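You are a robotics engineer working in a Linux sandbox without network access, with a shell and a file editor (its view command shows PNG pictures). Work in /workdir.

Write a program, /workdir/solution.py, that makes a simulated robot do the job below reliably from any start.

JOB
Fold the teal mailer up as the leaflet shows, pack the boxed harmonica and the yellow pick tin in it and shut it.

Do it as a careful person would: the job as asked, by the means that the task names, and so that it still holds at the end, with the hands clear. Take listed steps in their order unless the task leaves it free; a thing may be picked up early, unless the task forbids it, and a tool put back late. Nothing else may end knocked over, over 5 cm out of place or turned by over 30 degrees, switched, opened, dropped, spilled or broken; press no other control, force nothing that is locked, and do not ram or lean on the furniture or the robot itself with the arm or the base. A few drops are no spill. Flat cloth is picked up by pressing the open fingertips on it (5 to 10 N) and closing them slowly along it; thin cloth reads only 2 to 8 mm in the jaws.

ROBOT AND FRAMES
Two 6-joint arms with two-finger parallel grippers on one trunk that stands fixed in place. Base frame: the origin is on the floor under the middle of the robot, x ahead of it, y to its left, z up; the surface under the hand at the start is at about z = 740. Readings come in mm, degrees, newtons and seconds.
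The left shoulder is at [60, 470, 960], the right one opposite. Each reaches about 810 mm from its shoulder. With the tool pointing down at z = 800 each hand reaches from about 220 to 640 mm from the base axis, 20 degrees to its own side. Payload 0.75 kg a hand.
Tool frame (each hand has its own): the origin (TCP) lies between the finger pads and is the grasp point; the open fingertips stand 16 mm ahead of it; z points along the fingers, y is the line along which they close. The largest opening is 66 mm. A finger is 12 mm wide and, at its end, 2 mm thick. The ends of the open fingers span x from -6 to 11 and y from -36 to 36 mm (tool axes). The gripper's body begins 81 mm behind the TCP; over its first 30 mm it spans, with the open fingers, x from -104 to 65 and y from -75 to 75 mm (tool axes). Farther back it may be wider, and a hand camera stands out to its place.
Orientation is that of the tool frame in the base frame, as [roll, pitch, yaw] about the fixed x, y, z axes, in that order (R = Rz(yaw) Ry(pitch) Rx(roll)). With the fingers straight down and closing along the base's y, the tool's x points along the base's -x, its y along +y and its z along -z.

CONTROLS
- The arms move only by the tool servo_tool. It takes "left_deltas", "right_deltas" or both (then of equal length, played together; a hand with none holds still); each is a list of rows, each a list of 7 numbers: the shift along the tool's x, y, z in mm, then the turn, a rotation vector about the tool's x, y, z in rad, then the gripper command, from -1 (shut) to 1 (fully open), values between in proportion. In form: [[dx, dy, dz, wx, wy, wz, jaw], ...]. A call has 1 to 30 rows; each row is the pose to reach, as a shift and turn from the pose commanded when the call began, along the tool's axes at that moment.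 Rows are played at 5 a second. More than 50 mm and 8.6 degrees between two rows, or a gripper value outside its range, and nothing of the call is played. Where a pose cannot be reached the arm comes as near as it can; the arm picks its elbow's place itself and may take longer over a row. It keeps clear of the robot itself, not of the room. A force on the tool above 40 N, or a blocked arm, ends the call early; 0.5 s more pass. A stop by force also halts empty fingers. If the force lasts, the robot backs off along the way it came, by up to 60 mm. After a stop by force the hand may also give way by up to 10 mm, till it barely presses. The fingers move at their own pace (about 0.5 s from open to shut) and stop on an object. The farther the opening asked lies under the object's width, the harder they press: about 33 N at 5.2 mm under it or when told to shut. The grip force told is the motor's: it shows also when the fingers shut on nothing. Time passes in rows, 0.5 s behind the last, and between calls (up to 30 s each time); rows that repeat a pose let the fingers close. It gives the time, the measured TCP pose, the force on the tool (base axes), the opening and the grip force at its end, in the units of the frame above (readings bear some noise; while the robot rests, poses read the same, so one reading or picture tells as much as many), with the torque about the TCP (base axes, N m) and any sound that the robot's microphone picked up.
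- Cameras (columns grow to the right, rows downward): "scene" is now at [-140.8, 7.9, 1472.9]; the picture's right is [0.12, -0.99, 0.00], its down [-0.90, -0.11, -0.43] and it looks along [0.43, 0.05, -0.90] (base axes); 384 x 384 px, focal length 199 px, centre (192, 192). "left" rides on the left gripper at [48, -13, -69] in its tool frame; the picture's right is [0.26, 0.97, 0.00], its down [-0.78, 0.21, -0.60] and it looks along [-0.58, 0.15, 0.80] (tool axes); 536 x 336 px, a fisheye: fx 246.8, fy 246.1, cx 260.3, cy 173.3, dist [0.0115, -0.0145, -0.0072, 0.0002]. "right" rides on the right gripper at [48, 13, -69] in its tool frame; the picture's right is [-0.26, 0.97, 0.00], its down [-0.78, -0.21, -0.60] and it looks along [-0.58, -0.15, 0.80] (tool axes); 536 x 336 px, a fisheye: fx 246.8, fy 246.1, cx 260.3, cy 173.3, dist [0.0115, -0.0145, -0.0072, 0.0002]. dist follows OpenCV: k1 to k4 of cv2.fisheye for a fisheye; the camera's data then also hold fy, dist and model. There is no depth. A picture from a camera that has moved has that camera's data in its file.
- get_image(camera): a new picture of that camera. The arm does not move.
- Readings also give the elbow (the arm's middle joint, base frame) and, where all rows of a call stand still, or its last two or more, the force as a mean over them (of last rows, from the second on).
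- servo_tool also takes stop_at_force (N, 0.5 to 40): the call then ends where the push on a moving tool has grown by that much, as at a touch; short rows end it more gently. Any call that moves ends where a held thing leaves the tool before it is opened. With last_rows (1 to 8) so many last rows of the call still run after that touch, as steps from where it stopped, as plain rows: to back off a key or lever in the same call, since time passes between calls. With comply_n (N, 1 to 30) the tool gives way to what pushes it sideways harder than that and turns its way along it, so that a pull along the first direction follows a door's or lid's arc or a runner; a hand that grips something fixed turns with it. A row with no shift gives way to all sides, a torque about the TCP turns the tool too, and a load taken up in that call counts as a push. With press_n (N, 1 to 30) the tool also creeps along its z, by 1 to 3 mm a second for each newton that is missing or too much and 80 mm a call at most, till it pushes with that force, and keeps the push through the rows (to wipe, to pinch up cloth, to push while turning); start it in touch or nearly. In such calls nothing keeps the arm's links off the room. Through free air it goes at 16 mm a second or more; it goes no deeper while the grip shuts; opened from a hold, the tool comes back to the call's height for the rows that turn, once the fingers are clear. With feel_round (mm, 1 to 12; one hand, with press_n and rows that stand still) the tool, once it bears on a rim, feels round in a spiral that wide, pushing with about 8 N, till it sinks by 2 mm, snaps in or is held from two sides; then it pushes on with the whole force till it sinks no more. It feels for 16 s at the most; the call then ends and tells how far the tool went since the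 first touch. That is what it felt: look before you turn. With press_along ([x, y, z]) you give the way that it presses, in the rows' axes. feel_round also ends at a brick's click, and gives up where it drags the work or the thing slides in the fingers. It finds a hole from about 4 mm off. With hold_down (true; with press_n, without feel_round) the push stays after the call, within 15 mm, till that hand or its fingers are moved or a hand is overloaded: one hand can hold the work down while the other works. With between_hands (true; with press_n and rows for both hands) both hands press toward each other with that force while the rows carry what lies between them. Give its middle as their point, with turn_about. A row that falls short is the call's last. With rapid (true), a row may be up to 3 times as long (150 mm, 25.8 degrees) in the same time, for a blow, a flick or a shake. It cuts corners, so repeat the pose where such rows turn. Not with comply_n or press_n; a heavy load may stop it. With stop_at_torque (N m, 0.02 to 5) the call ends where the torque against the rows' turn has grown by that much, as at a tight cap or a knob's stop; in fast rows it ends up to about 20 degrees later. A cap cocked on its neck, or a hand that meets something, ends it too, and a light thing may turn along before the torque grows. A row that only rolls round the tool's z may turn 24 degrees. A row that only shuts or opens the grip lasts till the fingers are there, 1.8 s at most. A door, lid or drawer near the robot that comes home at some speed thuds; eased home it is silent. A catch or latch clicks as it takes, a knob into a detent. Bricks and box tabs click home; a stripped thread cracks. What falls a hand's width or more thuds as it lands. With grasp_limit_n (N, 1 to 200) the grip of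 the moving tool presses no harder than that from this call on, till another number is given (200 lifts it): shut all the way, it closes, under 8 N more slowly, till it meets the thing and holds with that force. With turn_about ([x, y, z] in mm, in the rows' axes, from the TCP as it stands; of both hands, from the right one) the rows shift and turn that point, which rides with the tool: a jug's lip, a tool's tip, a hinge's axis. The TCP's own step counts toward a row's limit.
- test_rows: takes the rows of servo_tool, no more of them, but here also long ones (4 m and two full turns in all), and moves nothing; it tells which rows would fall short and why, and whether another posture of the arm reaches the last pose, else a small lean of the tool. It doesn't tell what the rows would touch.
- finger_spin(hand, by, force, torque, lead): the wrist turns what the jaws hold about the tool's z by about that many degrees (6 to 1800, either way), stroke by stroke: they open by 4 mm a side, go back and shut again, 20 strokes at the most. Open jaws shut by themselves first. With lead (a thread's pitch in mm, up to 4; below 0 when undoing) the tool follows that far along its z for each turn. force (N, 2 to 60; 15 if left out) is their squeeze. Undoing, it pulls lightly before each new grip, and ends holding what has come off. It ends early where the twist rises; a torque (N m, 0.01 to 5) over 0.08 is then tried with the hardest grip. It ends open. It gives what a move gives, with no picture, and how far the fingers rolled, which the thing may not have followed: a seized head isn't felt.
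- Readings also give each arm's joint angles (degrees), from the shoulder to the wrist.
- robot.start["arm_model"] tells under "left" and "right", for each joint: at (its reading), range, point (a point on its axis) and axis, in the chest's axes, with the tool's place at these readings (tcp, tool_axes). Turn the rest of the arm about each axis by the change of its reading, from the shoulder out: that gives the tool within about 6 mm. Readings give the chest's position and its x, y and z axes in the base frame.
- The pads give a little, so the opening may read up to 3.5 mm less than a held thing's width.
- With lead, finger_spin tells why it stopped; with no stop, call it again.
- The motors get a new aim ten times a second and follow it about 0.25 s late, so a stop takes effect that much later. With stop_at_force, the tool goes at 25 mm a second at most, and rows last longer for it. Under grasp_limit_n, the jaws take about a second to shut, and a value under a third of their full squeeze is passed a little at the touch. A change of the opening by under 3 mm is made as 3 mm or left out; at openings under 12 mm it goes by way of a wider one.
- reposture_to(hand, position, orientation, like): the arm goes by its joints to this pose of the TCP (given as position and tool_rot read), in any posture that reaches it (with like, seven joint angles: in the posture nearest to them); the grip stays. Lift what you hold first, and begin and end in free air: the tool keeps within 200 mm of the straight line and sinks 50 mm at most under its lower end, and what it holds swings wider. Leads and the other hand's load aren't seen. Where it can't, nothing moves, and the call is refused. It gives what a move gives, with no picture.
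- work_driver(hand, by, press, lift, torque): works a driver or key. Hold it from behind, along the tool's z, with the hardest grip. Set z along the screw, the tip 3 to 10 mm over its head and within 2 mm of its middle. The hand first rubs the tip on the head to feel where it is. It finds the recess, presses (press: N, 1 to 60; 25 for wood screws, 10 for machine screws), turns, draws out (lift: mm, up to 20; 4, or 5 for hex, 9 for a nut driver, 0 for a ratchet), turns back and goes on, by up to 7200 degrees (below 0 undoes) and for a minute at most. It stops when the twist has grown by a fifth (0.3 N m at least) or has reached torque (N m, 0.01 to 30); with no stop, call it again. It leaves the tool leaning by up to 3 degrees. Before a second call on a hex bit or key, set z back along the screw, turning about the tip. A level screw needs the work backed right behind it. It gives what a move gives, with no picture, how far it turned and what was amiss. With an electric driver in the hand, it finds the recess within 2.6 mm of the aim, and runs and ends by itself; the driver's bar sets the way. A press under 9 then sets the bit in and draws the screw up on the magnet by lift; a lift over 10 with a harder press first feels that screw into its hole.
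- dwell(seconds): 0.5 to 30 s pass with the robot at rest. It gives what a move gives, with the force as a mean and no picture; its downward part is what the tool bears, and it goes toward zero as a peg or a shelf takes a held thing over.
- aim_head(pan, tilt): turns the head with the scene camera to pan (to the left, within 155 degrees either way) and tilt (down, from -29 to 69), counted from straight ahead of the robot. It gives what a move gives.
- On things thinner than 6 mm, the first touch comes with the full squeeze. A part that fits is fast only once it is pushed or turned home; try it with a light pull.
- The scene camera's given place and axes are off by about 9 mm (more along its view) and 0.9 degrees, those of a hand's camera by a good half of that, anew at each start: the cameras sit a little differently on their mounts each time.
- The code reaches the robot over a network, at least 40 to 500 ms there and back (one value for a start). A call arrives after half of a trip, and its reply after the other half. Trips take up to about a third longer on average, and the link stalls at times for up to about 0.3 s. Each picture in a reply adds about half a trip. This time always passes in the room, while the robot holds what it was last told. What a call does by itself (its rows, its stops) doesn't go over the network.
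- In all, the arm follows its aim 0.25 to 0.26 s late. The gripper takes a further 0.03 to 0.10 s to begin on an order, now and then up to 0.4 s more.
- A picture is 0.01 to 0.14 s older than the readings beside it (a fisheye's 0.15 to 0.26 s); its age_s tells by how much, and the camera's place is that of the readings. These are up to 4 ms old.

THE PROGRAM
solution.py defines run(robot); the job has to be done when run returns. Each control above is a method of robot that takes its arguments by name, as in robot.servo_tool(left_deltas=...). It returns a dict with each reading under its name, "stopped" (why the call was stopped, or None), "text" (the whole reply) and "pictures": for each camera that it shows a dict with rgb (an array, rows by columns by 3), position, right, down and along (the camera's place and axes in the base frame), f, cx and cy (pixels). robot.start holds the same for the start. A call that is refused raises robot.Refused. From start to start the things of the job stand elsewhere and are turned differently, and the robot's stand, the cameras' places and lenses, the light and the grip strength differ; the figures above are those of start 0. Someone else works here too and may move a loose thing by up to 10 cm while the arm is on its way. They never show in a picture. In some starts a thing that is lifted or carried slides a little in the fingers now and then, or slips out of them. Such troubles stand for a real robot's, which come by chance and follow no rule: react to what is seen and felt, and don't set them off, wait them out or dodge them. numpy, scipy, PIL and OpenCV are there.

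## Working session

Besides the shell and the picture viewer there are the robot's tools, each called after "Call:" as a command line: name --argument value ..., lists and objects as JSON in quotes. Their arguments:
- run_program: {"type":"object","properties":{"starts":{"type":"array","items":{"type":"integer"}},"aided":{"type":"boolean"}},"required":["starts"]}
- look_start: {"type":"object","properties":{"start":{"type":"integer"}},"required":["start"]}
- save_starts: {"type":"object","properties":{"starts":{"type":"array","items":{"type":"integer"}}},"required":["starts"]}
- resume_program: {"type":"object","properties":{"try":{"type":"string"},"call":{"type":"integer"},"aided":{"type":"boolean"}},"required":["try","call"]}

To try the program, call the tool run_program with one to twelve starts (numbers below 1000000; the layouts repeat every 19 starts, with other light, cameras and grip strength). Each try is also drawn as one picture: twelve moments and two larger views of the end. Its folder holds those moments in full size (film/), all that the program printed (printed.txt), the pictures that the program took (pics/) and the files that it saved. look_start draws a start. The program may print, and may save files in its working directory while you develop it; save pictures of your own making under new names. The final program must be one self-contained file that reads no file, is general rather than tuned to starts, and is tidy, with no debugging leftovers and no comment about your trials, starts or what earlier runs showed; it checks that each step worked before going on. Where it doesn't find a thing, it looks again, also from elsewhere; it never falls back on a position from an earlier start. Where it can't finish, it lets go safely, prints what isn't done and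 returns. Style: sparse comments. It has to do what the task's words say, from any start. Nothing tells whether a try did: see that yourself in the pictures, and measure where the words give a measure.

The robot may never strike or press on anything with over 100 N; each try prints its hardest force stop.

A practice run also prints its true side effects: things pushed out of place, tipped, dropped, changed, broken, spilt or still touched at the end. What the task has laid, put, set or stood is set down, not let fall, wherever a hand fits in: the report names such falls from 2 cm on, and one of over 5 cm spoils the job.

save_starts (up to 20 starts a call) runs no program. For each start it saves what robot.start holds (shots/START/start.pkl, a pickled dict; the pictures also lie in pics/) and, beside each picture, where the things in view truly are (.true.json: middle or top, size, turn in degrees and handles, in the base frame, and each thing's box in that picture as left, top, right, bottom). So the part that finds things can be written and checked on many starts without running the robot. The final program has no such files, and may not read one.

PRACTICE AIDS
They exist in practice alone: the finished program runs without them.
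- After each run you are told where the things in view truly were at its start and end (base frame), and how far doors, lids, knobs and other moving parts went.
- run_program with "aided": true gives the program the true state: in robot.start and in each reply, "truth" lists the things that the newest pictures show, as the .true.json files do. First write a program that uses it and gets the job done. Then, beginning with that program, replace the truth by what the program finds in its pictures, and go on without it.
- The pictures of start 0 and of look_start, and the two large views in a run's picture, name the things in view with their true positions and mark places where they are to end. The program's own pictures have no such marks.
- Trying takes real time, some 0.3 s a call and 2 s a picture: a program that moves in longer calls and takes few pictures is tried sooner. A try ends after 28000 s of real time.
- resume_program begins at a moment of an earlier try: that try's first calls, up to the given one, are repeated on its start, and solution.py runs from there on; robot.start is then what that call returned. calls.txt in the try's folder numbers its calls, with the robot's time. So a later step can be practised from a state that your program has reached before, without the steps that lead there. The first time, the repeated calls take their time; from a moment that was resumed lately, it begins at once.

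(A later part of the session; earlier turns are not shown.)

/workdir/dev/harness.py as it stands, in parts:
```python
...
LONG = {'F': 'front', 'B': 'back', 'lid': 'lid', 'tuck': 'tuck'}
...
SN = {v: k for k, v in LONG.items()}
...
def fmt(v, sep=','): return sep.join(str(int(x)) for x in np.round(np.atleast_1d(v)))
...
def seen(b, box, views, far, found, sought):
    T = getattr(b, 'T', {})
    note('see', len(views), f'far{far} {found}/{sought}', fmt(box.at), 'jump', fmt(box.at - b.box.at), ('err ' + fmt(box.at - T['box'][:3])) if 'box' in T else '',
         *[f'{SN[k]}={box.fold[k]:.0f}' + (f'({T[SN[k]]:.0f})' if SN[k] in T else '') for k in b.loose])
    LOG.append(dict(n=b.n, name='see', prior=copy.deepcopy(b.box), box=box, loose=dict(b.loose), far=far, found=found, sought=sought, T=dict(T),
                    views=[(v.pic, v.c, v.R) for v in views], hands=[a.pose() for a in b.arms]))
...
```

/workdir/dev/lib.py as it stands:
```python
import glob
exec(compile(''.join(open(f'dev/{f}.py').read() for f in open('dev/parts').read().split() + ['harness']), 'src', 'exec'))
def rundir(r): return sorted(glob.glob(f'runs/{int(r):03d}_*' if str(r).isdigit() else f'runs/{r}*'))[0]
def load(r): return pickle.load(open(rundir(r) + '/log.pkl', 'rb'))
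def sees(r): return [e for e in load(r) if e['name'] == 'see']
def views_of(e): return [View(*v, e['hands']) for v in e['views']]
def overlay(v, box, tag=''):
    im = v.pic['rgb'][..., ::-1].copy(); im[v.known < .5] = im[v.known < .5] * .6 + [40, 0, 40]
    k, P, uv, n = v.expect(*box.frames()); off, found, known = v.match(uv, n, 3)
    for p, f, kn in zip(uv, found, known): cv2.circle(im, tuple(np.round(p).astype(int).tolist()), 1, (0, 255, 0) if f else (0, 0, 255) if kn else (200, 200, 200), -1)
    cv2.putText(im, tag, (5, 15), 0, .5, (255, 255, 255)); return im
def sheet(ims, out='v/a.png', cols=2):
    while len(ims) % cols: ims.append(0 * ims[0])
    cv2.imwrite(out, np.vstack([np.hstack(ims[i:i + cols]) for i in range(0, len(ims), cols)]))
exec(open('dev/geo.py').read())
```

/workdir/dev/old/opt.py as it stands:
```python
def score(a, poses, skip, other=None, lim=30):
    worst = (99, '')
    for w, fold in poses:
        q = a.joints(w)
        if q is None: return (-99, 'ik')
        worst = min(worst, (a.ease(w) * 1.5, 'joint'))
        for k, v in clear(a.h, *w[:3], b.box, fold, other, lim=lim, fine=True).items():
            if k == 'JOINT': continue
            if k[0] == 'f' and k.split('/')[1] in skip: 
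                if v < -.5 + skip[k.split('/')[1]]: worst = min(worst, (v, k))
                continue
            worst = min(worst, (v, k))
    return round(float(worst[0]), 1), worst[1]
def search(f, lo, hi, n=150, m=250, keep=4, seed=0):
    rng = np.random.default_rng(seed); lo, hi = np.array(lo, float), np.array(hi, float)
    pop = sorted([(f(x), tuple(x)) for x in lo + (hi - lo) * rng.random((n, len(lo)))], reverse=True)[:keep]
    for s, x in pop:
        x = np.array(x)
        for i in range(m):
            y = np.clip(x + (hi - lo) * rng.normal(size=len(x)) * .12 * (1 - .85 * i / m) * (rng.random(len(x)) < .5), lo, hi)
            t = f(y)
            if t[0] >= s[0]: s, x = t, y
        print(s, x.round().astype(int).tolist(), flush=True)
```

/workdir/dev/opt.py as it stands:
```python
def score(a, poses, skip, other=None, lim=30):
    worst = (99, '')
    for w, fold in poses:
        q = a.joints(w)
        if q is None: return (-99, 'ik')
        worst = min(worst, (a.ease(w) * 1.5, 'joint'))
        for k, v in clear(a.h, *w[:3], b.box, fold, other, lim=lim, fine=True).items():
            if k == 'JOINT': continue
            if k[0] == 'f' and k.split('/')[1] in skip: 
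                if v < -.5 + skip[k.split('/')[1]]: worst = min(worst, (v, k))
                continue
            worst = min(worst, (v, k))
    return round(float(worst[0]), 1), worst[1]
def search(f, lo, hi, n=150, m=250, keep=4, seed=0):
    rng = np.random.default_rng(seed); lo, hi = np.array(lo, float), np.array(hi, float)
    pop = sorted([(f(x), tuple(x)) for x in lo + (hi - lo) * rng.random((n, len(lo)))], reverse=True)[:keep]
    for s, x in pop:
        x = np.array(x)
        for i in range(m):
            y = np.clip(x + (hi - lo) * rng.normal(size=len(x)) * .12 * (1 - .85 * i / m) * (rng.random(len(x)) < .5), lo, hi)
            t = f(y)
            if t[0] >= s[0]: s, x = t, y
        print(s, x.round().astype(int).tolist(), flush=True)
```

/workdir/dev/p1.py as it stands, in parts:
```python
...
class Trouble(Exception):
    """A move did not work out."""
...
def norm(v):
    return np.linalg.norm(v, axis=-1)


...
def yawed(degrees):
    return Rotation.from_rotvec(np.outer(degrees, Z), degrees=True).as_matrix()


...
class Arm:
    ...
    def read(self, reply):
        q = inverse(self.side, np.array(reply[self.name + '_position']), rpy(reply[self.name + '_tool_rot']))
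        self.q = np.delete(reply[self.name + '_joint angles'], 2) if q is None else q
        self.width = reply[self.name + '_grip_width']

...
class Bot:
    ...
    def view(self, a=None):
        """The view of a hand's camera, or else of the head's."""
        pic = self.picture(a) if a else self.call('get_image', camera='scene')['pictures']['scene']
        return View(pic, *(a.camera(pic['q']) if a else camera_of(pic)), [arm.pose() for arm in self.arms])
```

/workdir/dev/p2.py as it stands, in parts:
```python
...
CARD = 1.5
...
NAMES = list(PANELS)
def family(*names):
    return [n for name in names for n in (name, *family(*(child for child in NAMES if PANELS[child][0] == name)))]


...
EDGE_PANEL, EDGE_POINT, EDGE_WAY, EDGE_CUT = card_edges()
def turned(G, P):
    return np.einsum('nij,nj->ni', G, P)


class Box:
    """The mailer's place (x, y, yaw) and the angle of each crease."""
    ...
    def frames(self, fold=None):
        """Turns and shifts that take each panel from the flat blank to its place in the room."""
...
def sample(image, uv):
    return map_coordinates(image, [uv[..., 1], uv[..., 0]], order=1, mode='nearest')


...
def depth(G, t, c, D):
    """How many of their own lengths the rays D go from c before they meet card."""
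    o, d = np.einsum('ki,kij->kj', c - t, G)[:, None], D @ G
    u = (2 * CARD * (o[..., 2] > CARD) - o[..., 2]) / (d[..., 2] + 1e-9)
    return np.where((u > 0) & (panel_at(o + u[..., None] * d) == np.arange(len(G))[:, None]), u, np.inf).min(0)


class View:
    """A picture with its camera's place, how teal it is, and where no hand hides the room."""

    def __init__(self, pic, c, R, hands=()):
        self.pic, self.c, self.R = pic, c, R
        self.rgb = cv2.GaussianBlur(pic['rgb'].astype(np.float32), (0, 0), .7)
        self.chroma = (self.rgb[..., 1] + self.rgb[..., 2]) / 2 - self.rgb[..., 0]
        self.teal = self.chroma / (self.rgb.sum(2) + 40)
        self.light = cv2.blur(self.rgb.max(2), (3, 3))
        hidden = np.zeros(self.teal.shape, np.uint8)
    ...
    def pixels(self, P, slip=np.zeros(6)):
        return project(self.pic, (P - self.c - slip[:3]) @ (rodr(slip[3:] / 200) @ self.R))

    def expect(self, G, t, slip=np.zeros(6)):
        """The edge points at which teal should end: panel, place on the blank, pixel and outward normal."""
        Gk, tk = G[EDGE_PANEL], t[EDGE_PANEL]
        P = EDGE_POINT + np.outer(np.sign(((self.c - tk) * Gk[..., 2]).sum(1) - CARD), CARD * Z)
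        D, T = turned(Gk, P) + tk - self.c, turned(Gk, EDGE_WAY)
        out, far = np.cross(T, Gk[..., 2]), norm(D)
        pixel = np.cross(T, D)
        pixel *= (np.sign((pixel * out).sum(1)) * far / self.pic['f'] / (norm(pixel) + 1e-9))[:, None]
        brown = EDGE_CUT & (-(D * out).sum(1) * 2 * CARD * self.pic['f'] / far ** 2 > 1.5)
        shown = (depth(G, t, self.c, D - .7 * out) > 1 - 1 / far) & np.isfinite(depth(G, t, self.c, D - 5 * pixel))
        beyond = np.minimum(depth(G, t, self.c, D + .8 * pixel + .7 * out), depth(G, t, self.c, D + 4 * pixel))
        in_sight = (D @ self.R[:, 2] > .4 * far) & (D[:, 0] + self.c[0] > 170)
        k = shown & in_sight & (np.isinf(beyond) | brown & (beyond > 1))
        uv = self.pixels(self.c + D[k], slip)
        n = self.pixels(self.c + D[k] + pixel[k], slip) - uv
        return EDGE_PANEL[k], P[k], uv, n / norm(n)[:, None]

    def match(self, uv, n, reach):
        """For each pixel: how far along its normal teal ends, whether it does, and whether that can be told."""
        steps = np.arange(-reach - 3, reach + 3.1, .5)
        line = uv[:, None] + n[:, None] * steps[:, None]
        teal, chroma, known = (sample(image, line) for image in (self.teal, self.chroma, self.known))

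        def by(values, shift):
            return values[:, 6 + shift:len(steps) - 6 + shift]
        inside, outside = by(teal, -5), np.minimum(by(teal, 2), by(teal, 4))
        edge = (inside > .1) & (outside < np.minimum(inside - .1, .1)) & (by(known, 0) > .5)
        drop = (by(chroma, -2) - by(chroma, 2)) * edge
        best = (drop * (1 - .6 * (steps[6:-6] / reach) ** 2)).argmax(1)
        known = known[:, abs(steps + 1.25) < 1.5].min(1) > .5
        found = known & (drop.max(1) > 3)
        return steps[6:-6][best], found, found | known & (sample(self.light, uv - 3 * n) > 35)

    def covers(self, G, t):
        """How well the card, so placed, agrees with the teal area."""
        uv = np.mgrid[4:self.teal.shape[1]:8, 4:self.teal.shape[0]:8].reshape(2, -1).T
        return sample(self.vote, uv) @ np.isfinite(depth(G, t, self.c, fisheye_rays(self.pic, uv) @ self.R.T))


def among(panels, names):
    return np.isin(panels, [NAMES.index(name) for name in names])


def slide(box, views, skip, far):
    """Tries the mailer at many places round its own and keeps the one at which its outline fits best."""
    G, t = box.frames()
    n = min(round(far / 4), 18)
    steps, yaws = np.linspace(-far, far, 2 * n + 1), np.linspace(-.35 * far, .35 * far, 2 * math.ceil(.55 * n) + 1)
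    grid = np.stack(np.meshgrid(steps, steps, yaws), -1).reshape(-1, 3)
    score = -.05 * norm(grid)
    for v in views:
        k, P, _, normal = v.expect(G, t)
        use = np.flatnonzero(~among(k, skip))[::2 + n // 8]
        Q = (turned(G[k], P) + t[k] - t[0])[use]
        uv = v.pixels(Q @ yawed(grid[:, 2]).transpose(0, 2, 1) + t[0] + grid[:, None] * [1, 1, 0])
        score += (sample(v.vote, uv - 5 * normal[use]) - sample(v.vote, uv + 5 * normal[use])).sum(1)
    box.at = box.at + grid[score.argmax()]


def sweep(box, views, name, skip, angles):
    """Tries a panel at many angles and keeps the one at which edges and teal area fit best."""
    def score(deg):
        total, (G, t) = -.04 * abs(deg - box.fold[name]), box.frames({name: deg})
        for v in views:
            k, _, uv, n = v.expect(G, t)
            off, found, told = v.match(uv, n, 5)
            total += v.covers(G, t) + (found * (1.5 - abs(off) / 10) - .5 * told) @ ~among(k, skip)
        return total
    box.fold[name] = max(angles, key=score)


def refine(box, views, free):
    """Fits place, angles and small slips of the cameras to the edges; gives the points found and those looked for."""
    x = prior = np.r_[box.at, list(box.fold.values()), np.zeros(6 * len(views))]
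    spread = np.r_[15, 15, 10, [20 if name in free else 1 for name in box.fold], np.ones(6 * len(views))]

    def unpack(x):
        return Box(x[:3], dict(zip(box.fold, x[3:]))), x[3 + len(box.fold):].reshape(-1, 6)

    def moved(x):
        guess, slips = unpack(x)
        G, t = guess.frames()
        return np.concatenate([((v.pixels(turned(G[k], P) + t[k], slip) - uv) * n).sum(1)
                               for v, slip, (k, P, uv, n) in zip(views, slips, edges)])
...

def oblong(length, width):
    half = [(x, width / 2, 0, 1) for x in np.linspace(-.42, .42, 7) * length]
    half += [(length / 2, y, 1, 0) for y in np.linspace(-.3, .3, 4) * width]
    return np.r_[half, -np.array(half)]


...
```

```bash
cd /workdir; grep -E '#|==' runs/054_start4/trace.txt | head -24; echo; grep -E '#|==' runs/054_start10/trace.txt | cut -c1-170 | head -75
```

```text
== 0 find the mailer (after call 0)
   # mount left 1.0 [ 1.3 -0.1  2.2]
   # mount right 1.0 [0.2 0.1 1.7]
   # cal 14 0.93 [320.  20.   9.] [335.   12.5   9.    1.2   0.5  -0.5  -5.    0.9   1.4  -0.1   0.6   0.9  -0.6   0.3  -1.    2.    0.7  -5.7   0.1  -0.6  -2.3]
== 1 raise the front wall (after call 31)
   # see 2 far16 215.0/244.0 335,12,9 jump 0,0,0 err 1,4,0 F=1(0)
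   # see 2 far16 460.0/470.0 331,-21,43 jump 1,-1,-4 err 1,3,0 F=0(0)
   # see 1 far16 108.0/132.0 330,-19,43 jump -1,1,0 err 0,5,0 F=1(0)
   # see 1 far16 92.0/92.0 331,-18,43 jump 1,1,0 err 1,7,0 F=-2(0)
   # see 1 far16 88.0/95.0 333,-14,43 jump 2,4,0 err 0,8,0 F=7(10)
   # see 2 far16 410.0/432.0 334,-19,43 jump 1,-5,0 err 1,4,0 F=73(87)
   # TROUBLE the front wall does not stay up
   # see 2 far16 408.0/427.0 334,-18,43 jump 0,0,0 err 1,5,0 F=72(87)
   # see 1 far16 111.0/140.0 333,-18,43 jump -1,0,0 err 0,5,0 F=14(87)
   # see 1 far16 68.0/86.0 324,-12,43 jump -10,7,0 err -9,11,0 F=56(87)
   # see 2 far16 407.0/429.0 334,-19,43 jump 10,-7,0 err 1,4,0 F=72(87)
   # TROUBLE the front wall does not stay up
   # see 2 far16 406.0/431.0 334,-18,43 jump 0,0,0 err 1,5,0 F=71(87)
   # see 1 far16 107.0/133.0 333,-18,43 jump -1,0,0 err 0,5,0 F=70(87)
   # see 1 far16 48.0/86.0 322,-6,44 jump -11,12,1 err -11,17,1 F=56(87)
   # see 1 far48 51.0/139.0 294,1,37 jump -39,19,-6 err -39,24,-6 F=102(87)
   # see 1 far125 38.0/144.0 235,44,30 jump -98,61,-13 err -98,67,-13 F=102(87)
   # TROUBLE the mailer does not look as it should
   # see 2 far16 408.0/431.0 334,-19,43 jump 1,-1,0 err 1,4,0 F=71(87)

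== 0 find the mailer (after call 0)
   # mount left 1.0 [-4.5 -4.6 -2.2]
   # mount right 1.0 [ 5.6  3.8 -8.2]
   # cal 14 0.55 [296.  72. -27.] [328.1  65.8 -28.4  -0.2   0.2  -0.7   1.5  -0.1   0.3  -0.    2.4   0.4  -0.6   0.   -0.4   0.9   0.3  -2.4   0.   -2.4  -1.5]
== 1 raise the front wall (after call 32)
   # see 2 far16 212.0/241.0 328,66,-28 jump 0,0,0 err 2,-1,0 F=0(0)
   # see 2 far16 442.0/445.0 335,32,-43 jump 5,12,4 err 3,-2,0 F=-0(0)
   # see 2 far16 195.0/230.0 334,32,-43 jump -1,1,0 err 2,-2,0 F=-0(0)
   # see 2 far16 442.0/444.0 336,25,-47 jump 6,5,0 err 3,-2,-1 F=0(0)
   # see 1 far16 127.0/149.0 336,24,-46 jump -1,-1,0 err 3,-3,0 F=0(0)
   # see 1 far16 96.0/96.0 337,24,-46 jump 1,0,0 err 3,-3,0 F=-1(0)
   # see 1 far16 97.0/97.0 339,20,-47 jump 2,-4,0 err 2,-4,-1 F=8(10)
   # see 2 far16 404.0/423.0 340,23,-47 jump 1,3,0 err 3,-2,0 F=81(87)
== 2 raise the back wall (after call 80)
   # see 1 far16 146.0/153.0 339,24,-47 jump -1,1,0 err 2,-1,0 F=86(87) B=0(0) Rbe=1(0)
   # see 1 far16 102.0/118.0 341,22,-47 jump 2,-2,0 err 4,-2,0 F=87(87) B=1(0) Rbe=-1(0)
   # see 1 far16 102.0/106.0 343,23,-47 jump 2,1,0 err 4,-3,-1 F=88(87) B=1(0) Rbe=4(4)
   # see 1 far16 103.0/108.0 343,23,-46 jump 0,0,0 err 4,-2,0 F=87(87) B=1(0) Rbe=21(22)
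   # see 2 far16 356.0/395.0 378,1,2 jump -7,1,2 err 2,-2,0 F=88(86) B=83(84) Rbe=4(3)
== 3 fold the left ears in (after call 116)
   # see 2 far16 352.0/395.0 378,1,2 jump 0,0,0 err 2,-2,0 F=88(86) B=83(84)
   # see 1 far16 79.0/119.0 384,4,1 jump 6,3,-1 err 8,1,-1 F=84(86) B=85(84)
   # see 1 far48 108.0/156.0 386,5,0 jump 7,4,-2 err 10,2,-2 F=80(86) B=84(84)
   # see 1 far125 102.0/114.0 388,5,1 jump 10,3,-1 err 12,2,-1 F=78(86) B=89(84)
   # see 1 far16 144.0/145.0 388,10,-15 jump -2,-5,0 err 3,-2,0 F=89(90) B=81(81) Lbe=-7(-8) Lfe=-13(-14)
   # see 1 far16 181.0/185.0 388,10,-15 jump 0,0,0 err 2,-2,0 F=89(90) B=72(71) Lbe=86(86) Lfe=84(85)
== 4 fold the right ears in (after call 152)
   # see 2 far16 418.0/437.0 387,11,-15 jump -1,1,0 err 2,-1,0 F=86(87) B=71(72)
   # see 1 far16 90.0/117.0 388,9,-16 jump 1,-2,0 err 3,-3,-1 F=79(87) B=63(72)
   # see 1 far16 132.0/145.0 392,-15,14 jump 2,0,-1 err 4,-2,-1 F=89(90) B=72(72) Rbe=3(3) Rfe=-13(-14)
   # see 1 far16 149.0/170.0 392,-14,15 jump 0,1,0 err 4,-1,0 F=88(90) B=71(70) Rbe=86(88) Rfe=12(90)
   # see 1 far16 152.0/169.0 391,-14,15 jump 0,0,0 err 3,-1,0 F=88(90) B=71(70) Rbe=86(88) Rfe=14(96)
   # see 1 far16 150.0/168.0 391,-14,15 jump 0,0,0 err 3,-1,0 F=88(90) B=71(70) Rbe=86(88) Rfe=14(96)
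   # TROUBLE an ear does not stay in
   # see 2 far16 386.0/415.0 390,-15,15 jump -1,-1,0 err 2,-2,0 F=85(87) B=70(70) Rbe=87(88) Rfe=83(96)
   # see 2 far16 383.0/415.0 390,-15,15 jump 0,0,0 err 2,-2,0 F=85(87) B=70(70) Rbe=86(88) Rfe=84(96)
   # see 1 far16 121.0/149.0 391,-15,15 jump 1,0,0 err 3,-2,0 F=85(87) B=71(70) Rbe=86(88) Rfe=-2(96)
   # see 1 far16 146.0/167.0 391,-15,15 jump 1,0,0 err 4,-1,0 F=89(90) B=71(71) Rbe=86(88) Rfe=12(96)
   # see 1 far16 151.0/168.0 390,-15,15 jump 0,0,0 err 3,-1,0 F=88(90) B=71(71) Rbe=86(88) Rfe=13(96)
   # see 1 far16 142.0/167.0 390,-15,15 jump 0,0,0 err 3,-1,0 F=89(90) B=71(71) Rbe=86(88) Rfe=13(96)
   # see 1 far16 142.0/167.0 390,-15,14 jump 0,0,0 err 3,0,-1 F=88(90) B=71(71) Rbe=86(88) Rfe=13(96)
   # TROUBLE an ear does not stay in
   # see 2 far16 381.0/415.0 389,-17,14 jump -1,-1,0 err 2,-2,-1 F=86(87) B=70(71) Rbe=86(88) Rfe=85(96)
   # see 2 far16 385.0/415.0 389,-16,14 jump 0,0,0 err 2,-1,-1 F=86(87) B=70(71) Rbe=86(88) Rfe=77(96)
   # see 1 far16 117.0/151.0 390,-16,14 jump 2,0,0 err 3,-1,-1 F=85(87) B=72(71) Rbe=86(88) Rfe=-2(96)
   # see 1 far16 145.0/161.0 393,-15,14 jump 3,0,-1 err 3,-1,-1 F=88(90) B=71(71) Rbe=86(88) Rfe=11(96)
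   # see 1 far16 147.0/164.0 393,-15,15 jump 0,0,0 err 3,-1,0 F=88(90) B=71(71) Rbe=86(88) Rfe=12(96)
   # see 1 far16 152.0/169.0 393,-15,14 jump 0,0,0 err 3,-1,-1 F=88(90) B=71(71) Rbe=86(88) Rfe=13(96)
   # see 1 far16 162.0/175.0 393,-16,14 jump -1,0,0 err 4,-1,-1 F=88(90) B=71(71) Rbe=86(88) Rfe=93(97)
== 5 raise, roll and lock the right side wall (after call 351)
   # see 1 far16 175.0/181.0 391,39,-18 jump -1,1,0 err 4,-3,0 F=90(90) B=71(71) Ro=0(0)
   # see 1 far16 191.0/203.0 391,39,-18 jump 0,-1,0 err 3,-3,0 F=90(90) B=84(84) Ro=-1(0)
   # see 1 far16 178.0/210.0 391,40,-18 jump 0,1,1 err 3,-3,-1 F=91(90) B=83(83) Ro=48(46)
   # see 1 far16 168.0/173.0 390,36,-18 jump -1,-4,0 err 4,-3,0 F=90(90) B=88(88) Ro=92(90)
== 6 raise, roll and lock the left side wall (after call 392)
   # see 2 far16 354.0/368.0 388,38,-18 jump -2,2,0 err 2,-1,-1 B=87(88)
   # see 1 far16 121.0/144.0 390,38,-18 jump 2,1,0 err 4,-1,-1 B=89(88)
   # see 1 far16 167.0/188.0 390,-38,18 jump -2,0,0 err 1,-2,0 B=88(88) Lo=0(0)
   # see 1 far16 160.0/209.0 389,-41,18 jump -1,-3,0 err 1,-2,0 B=88(88) Lo=48(46)
   # see 1 far16 126.0/146.0 389,-36,19 jump 0,5,1 err 2,-1,0 B=89(89) Lo=91(90)
== 7 bend the tuck flap (after call 442)
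   # see 1 far16 153.0/155.0 381,-4,-11 jump 1,-4,-1 err 2,-2,-1 B=89(90) lid=1(0) tuck=1(0)
   # see 1 far16 124.0/130.0 383,-7,-12 jump 2,-4,-1 err 3,-2,0 B=90(89) lid=-7(-5) tuck=57(55)
== 8 bend the left wing (after call 463)
   # see 1 far16 115.0/141.0 375,4,-9 jump -5,4,1 err 2,-2,0 B=89(89) lid=-5(-5) tuck=60(55) Lw=4(0)
   # see 1 far16 138.0/144.0 376,3,-8 jump 1,-1,1 err 3,-3,1 B=90(89) lid=-7(-6) tuck=56(55) Lw=42(42)
   # see 1 far16 145.0/151.0 376,3,-9 jump 0,0,0 err 3,-3,0 B=88(89) lid=-4(-6) tuck=54(55) Lw=37(95)
   # TROUBLE the wing does not stay in
   # see 2 far16 233.0/264.0 377,3,-9 jump 2,0,0 err 4,-3,0 B=89(89) lid=-6(-6) tuck=55(55) Lw=40(95)
   # see 2 far16 210.0/241.0 375,2,-8 jump -2,-1,0 err 2,-4,1 B=90(89) lid=-8(-6) tuck=55(55) Lw=58(95)
   # see 1 far16 86.0/146.0 377,5,-9 jump 2,3,-1 err 4,-1,0 B=90(89) lid=-3(-6) tuck=55(55) Lw=54(95)
   # see 1 far48 86.0/146.0 377,5,-9 jump 2,3,-1 err 4,-1,0 B=90(89) lid=-3(-6) tuck=55(55) Lw=54(95)
   # see 1 far125 89.0/133.0 377,5,-9 jump 2,3,-1 err 4,-1,0 B=90(89) lid=-12(-6) tuck=55(55) Lw=59(95)
   # TROUBLE the mailer does not look as it should
   # see 2 far16 231.0/255.0 377,3,-9 jump 2,1,0 err 4,-3,0 B=89(89) lid=-5(-6) tuck=56(55) Lw=40(95)
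```

```bash
cd /workdir && cat > /tmp/t.py <<'EOF'
exec(open('dev/lib.py').read())
def tbox(e):
    bx=copy.deepcopy(e['box']); bx.fold.update({LONG[k]:v for k,v in e['T'].items() if k in LONG and LONG[k] in e['loose']}); return bx
ims=[]
E=sees('054_start4'); e=E[5]
for v in views_of(e): ims+=[overlay(v,e['box'],'est')]
E=sees('054_start10')
e=[e for e in E if e['T'].get('Rfe',0)>80][0]
for v in views_of(e): ims+=[overlay(v,e['box'],'est'),overlay(v,tbox(e),'true')]
e=[e for e in E if e['T'].get('Lw',0)>80][0]
for v in views_of(e): ims+=[overlay(v,e['box'],'est'),overlay(v,tbox(e),'true')]
sheet(ims)
EOF
python3 /tmp/t.py
```

```text
(no output)
```

View /workdir/v/a.png

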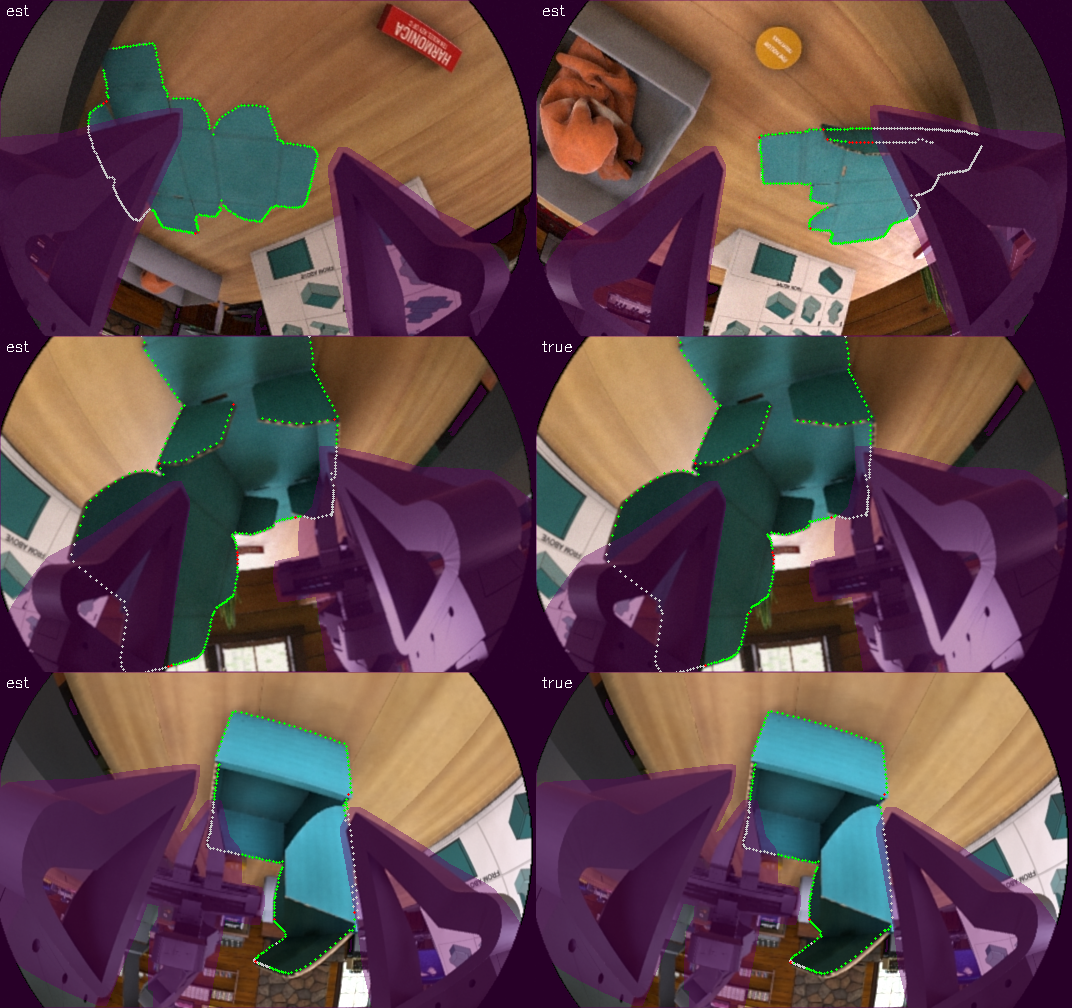

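```bash
cd /workdir && sed -i 's/prior=copy.deepcopy(b.box), box=box,/prior=copy.deepcopy(b.box), box=copy.deepcopy(box),/' dev/harness.py && cp dev/p2.py dev/old/p2_a.py && python3 - <<'EOF'
s=open('dev/p2.py').read()
a=s.index("    def expect(self"); z=s.index("    def covers(self")
s=s[:a]+'''    def expect(self, G, t, slip=np.zeros(6)):
        Gk, tk = G[EDGE_PANEL], t[EDGE_PANEL]
        P = EDGE_POINT + np.outer(np.sign(((self.c - tk) * Gk[..., 2]).sum(1) - CARD), CARD * Z)
        D, T = turned(Gk, P) + tk - self.c, turned(Gk, EDGE_WAY)
        out, far = np.cross(T, Gk[..., 2]), norm(D)
        across = np.cross(T, D)
        pixel = across * (np.sign((across * out).sum(1)) * far / self.pic['f'] / (norm(across) + 1e-9))[:, None]
        brown = -(D * out).sum(1) * 2 * CARD * self.pic['f'] / far ** 2 > 1.5
        shown = (depth(G, t, self.c, D - .7 * out) > 1 - 1 / far) & np.isfinite(depth(G, t, self.c, D - 5 * pixel))
        beyond = np.minimum(depth(G, t, self.c, D + .8 * pixel + .7 * out), depth(G, t, self.c, D + 4 * pixel))
        in_sight = (D @ self.R[:, 2] > .4 * far) & (D[:, 0] + self.c[0] > 170)
        k = shown & in_sight & (np.isinf(beyond) | EDGE_CUT & (beyond > 1 + 8 / far * ~brown))
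        uv = self.pixels(self.c + D[k], slip)
        n = self.pixels(self.c + D[k] + pixel[k], slip) - uv
        return Edges(EDGE_PANEL[k], P[k], uv, n / norm(n)[:, None], (norm(across) / far ** 2)[k] * 5 * self.pic['f'],
                     np.isinf(beyond[k]))

    def match(self, edges, reach):
        """For each edge point: how far along its normal the picture has an edge, whether it has, and whether it must."""
        steps = np.arange(-reach - 3, reach + 3.1, .5)
        line = edges.uv[:, None] + edges.normal[:, None] * steps[:, None]
        teal, chroma, known = (sample(image, line) for image in (self.teal, self.chroma, self.known))

        def by(values, shift):
            return values[:, 6 + shift:len(steps) - 6 + shift]
        inside, outside = by(teal, -5), np.minimum(by(teal, 2), by(teal, 4))
        fall = by(chroma, -2) - by(chroma, 2)
        ends = (outside < np.minimum(inside - .1, .1)) * fall / 3
        shades = ~edges.outline[:, None] * abs(fall) / (SHADE[0] + SHADE[1] * abs(by(chroma, 0)))
        strength = np.maximum(ends, shades) * (inside > .1) * (by(known, 0) > .5)
        best = (strength * (1 - .6 * (steps[6:-6] / reach) ** 2)).argmax(1)
        known = known[:, abs(steps + 1.25) < 1.5].min(1) > .5
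        found = known & (strength.max(1) > 1)
        lit = sample(self.light, edges.uv - 3 * edges.normal) > 35
        return steps[6:-6][best], found, found | known & lit

'''+s[z:]
s=s.replace('''class View:
''','''SHADE = [4, .2]
# Points on the card's edges as a camera sees them; outline: with no card behind them.
Edges = namedtuple('Edges', 'panel point uv normal length outline')


class View:
''')
a=s.index("def slide("); z=s.index("def oblong(")
s=s[:a]+'''def slide(box, views, skip, far):
    """Tries the mailer at many places round its own and keeps the one at which its outline fits best."""
    G, t = box.frames()
    n = min(round(far / 4), 18)
    steps, yaws = np.linspace(-far, far, 2 * n + 1), np.linspace(-.35 * far, .35 * far, 2 * math.ceil(.55 * n) + 1)
    grid = np.stack(np.meshgrid(steps, steps, yaws), -1).reshape(-1, 3)
    score = -.05 * norm(grid)
    for v in views:
        e = v.expect(G, t)
        use = np.flatnonzero(e.outline & ~among(e.panel, skip))[::2 + n // 8]
        Q = (turned(G[e.panel], e.point) + t[e.panel] - t[0])[use]
        uv = v.pixels(Q @ yawed(grid[:, 2]).transpose(0, 2, 1) + t[0] + grid[:, None] * [1, 1, 0])
        score += (sample(v.vote, uv - 5 * e.normal[use]) - sample(v.vote, uv + 5 * e.normal[use])).sum(1)
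    box.at = box.at + grid[score.argmax()]


W = [.04, .2, .1, .05, 4]


def sweep(box, views, name, skip, angles):
    """Tries a panel at many angles and keeps the one at which edges and teal area fit best."""
    def score(deg):
        total, (G, t) = -W[0] * abs(deg - box.fold[name]), box.frames({name: deg})
        for v in views:
            e = v.expect(G, t)
            off, found, told = v.match(e, W[4])
            gain = np.where(found, W[1] * (1 - abs(off) / 8), -np.where(e.outline, W[2], W[3]) * told)
            total += v.covers(G, t) + (gain * e.length) @ ~among(e.panel, skip)
        return total
    box.fold[name] = max(angles, key=score)


def refine(box, views, free, skip=(), reaches=(6, 4, 3)):
    """Fits place, angles and small slips of the cameras to the edges; gives the outline's points found and sought."""
    x = prior = np.r_[box.at, list(box.fold.values()), np.zeros(6 * len(views))]
    spread = np.r_[15, 15, 10, [20 if name in free else 1 for name in box.fold], np.ones(6 * len(views))]

    def unpack(x):
        return Box(x[:3], dict(zip(box.fold, x[3:]))), x[3 + len(box.fold):].reshape(-1, 6)

    def moved(x):
        guess, slips = unpack(x)
        G, t = guess.frames()
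        return np.concatenate([((v.pixels(turned(G[e.panel], e.point) + t[e.panel], slip) - e.uv) * e.normal).sum(1)
                               for v, slip, e in zip(views, slips, edges)])
    for reach in reaches:
        guess, slips = unpack(x)
        edges = [v.expect(*guess.frames(), slip) for v, slip in zip(views, slips)]
        off, found, told = np.hstack([v.match(e, reach) for v, e in zip(views, edges)])
        panel, outline = np.hstack([(e.panel, e.outline) for e in edges])
        weight = found * ~among(panel, skip) * (.2 + .3 * outline)
        J, step = np.array([moved(x + .1 * e) for e in np.eye(len(x))]).T * 10, 0 * x
        for _ in range(6):
            Jw = J.T * weight / (1 + ((J @ step - off) * 3 / reach) ** 2)
            step = np.linalg.solve(Jw @ J + np.diag(spread ** -2.), Jw @ off + (prior - x) / spread ** 2)
        x = x + step
    box.at = x[:3]
    box.fold.update({name: deg for name, deg in unpack(x)[0].fold.items() if name in free})
    return outline @ (found * (abs(J @ step - off) < 1.8)), outline @ told


def fit_box(box, views, free, far):
    """free: for each panel whose angle is open, the least and the most that it can be."""
    unknown = family(*(name for name, (low, high) in free.items() if high - low > 60))
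    slide(box, views, unknown, far)
    refine(box, views, (), unknown, (9, 6))
    for i, (name, (low, high)) in enumerate(free.items()):
        sweep(box, views, name, family(*(n for n in list(free)[i + 1:] if n in unknown)), np.arange(low, high + 1, 3.))
    return refine(box, views, free)


def see(b, arms):
    """Brings the mailer's place and the angles of its loose panels up to date."""
    views = [b.view(a) for a in arms]
    for far in (16, 48, 125):
        box = Box(b.box.at, b.box.fold)
        found, sought = fit_box(box, views, {name: b.loose[name] for name in NAMES if name in b.loose}, far)
        seen(b, box, views, far, found, sought)  #D
        if found > max(30, .7 * sought):
            b.box = box
            return views
    raise Trouble('the mailer does not look as it should')


'''+s[z:]
open('dev/p2.py','w').write(s)
s=open('dev/lib.py').read()
s=s.replace("k, P, uv, n = v.expect(*box.frames()); off, found, known = v.match(uv, n, 3)","e = v.expect(*box.frames()); off, found, known = v.match(e, 3)")
s=s.replace("for p, f, kn in zip(uv, found, known): cv2.circle(im, tuple(np.round(p).astype(int).tolist()), 1, (0, 255, 0) if f else (0, 0, 255) if kn else (200, 200, 200), -1)","for p, f, kn, o in zip(e.uv, found, known, e.outline): cv2.circle(im, tuple(np.round(p).astype(int).tolist()), 1, ((0, 255, 0) if o else (0, 255, 255)) if f else ((0, 0, 255) if o else (255, 0, 255)) if kn else (200, 200, 200), -1)")
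open('dev/lib.py','w').write(s)
EOF
cat > dev/tsee.py <<'EOF'
# tsee.py runs... : re-runs the vision on logged looks; prints those that are off
exec(open('dev/lib.py').read())
import os
from multiprocessing import Pool
exec(os.environ.get('SET', ''))
def tbox(e, at):
    bx = Box(at, e['prior'].fold); bx.fold.update({LONG[k]: v for k, v in e['T'].items() if k in LONG and LONG[k] in e['loose']}); return bx
def one(i):
    r, e = E[i]; V = views_of(e); box = copy.deepcopy(e['prior']); t = time.time()
    f, s = fit_box(box, V, {n: e['loose'][n] for n in NAMES if n in e['loose']}, 16)
    err = {SN[k]: (round(box.fold[k]), round(e['T'][SN[k]]), round(e['prior'].fold[k])) for k in e['loose'] if SN[k] in e['T'] and abs(box.fold[k] - e['T'][SN[k]]) > 4.5}
    return box.at, box.fold, f, s, err, time.time() - t
if __name__ == '__main__':
    E = [(r, e) for r in sys.argv[1:] for e in sees(r) if e['far'] == 16 and 'box' in e['T']]
    cv2.setNumThreads(1)
    res = Pool(2).map(one, range(len(E))); ims = []; bad = 0
    for (r, e), (at_, fold, f, s, err, t) in zip(E, res):
        d = at_ - e['T']['box'][:3] - np.median([x[0] - y[1]['T']['box'][:3] for x, y in zip(res, E) if y[0] == r], 0)
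        if err or f < max(30, .75 * s) or abs(d * [1, 1, 2]).max() > 4:
            bad += 1; print(r, e['n'], len(e['views']), f'{f:.0f}/{s:.0f}', fmt(d), err)
    print(bad, 'of', len(E), 'time', np.mean([x[-1] for x in res]).round(1))
EOF
cat > dev/ov.py <<'EOF'
# ov.py run:call ... : overlays of the estimate (left) and the truth (right)
exec(open('dev/tsee.py').read().split("if __name__")[0])
ims = []
for k in sys.argv[1:]:
    r, n = k.split(':'); e = [e for e in sees(r) if e['n'] == int(n)][0]; E = [(r, e)]
    at_, fold, *_ = one(0)
    for v in views_of(e): ims += [overlay(v, Box(at_, fold), k), overlay(v, tbox(e, at_), 'true angles')]
sheet(ims)
EOF
export OMP_NUM_THREADS=1 OPENBLAS_NUM_THREADS=1; time python3 dev/tsee.py 054_start4 054_start10
```

```text
054_start4 52 1 78/90 -1,4,0 {}
054_start4 70 2 405/422 0,0,0 {'F': (73, 87, 88)}
054_start4 85 2 409/419 0,0,0 {'F': (68, 87, 73)}
054_start4 87 1 111/141 0,0,0 {'F': (15, 87, 72)}
054_start4 91 1 47/106 -17,5,-2 {'F': (95, 87, 14)}
054_start4 103 2 406/418 0,-1,0 {'F': (72, 87, 88)}
054_start4 118 2 406/421 1,0,0 {'F': (69, 87, 72)}
054_start4 120 1 109/133 0,0,0 {'F': (69, 87, 71)}
054_start4 125 1 51/105 -11,3,0 {'F': (93, 87, 70)}
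054_start4 140 2 412/423 1,-1,0 {'F': (64, 87, 70)}
054_start4 142 1 112/140 0,0,0 {'F': (15, 87, 71)}
054_start4 146 1 53/110 -18,9,-1 {'F': (94, 87, 15)}
054_start4 161 2 411/422 0,0,0 {'F': (69, 87, 15)}
054_start4 163 1 103/126 -1,1,0 {'F': (49, 87, 72)}
054_start4 168 1 53/112 -21,7,-2 {'F': (96, 87, 58)}
054_start10 80 2 397/407 0,0,0 {'F': (74, 87, 88)}
054_start10 82 1 143/156 -1,1,0 {'F': (93, 87, 81)}
054_start10 116 2 355/395 0,0,0 {'F': (79, 86, 87)}
054_start10 121 1 106/124 12,2,0 {'F': (79, 86, 88), 'B': (95, 84, 83)}
054_start10 232 2 376/408 -1,0,0 {'Rfe': (89, 96, 14)}
054_start10 235 2 375/407 -1,0,0 {'Rfe': (88, 96, 83)}
054_start10 237 1 79/101 0,1,0 {'Rfe': (102, 96, 84)}
054_start10 298 2 375/408 -1,0,-1 {'Rfe': (89, 96, 13)}
054_start10 301 2 380/409 -1,1,-1 {'Rfe': (89, 96, 85)}
054_start10 303 1 74/101 1,1,-1 {}
054_start10 375 1 183/211 0,-5,0 {'Ro': (53, 46, 50)}
054_start10 392 1 157/171 0,-2,0 {'Ro': (52, 90, 90)}
054_start10 423 1 159/196 -2,10,1 {'Lo': (55, 46, 50)}
054_start10 471 1 116/140 0,0,0 {'tuck': (60, 55, 57)}
054_start10 509 1 77/109 2,1,-1 {'lid': (-12, -6, -8), 'Lw': (53, 95, 58)}
054_start10 529 1 78/124 2,1,-1 {'Lw': (50, 95, 57)}
054_start10 549 1 74/109 13,-1,0 {'B': (99, 89, 89), 'lid': (-17, -6, -5), 'Lw': (58, 95, 41)}
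054_start10 569 1 73/120 14,-1,0 {'B': (99, 89, 89), 'lid': (-18, -6, -5), 'Lw': (53, 95, 41)}
33 of 82 time 0.5
real	0m23.517s
user	0m44.961s
sys	0m0.248s
```

```bash
cd /workdir && python3 dev/ov.py 054_start4:87 054_start10:121 054_start10:392 054_start10:423
```

```text
(no output)
```

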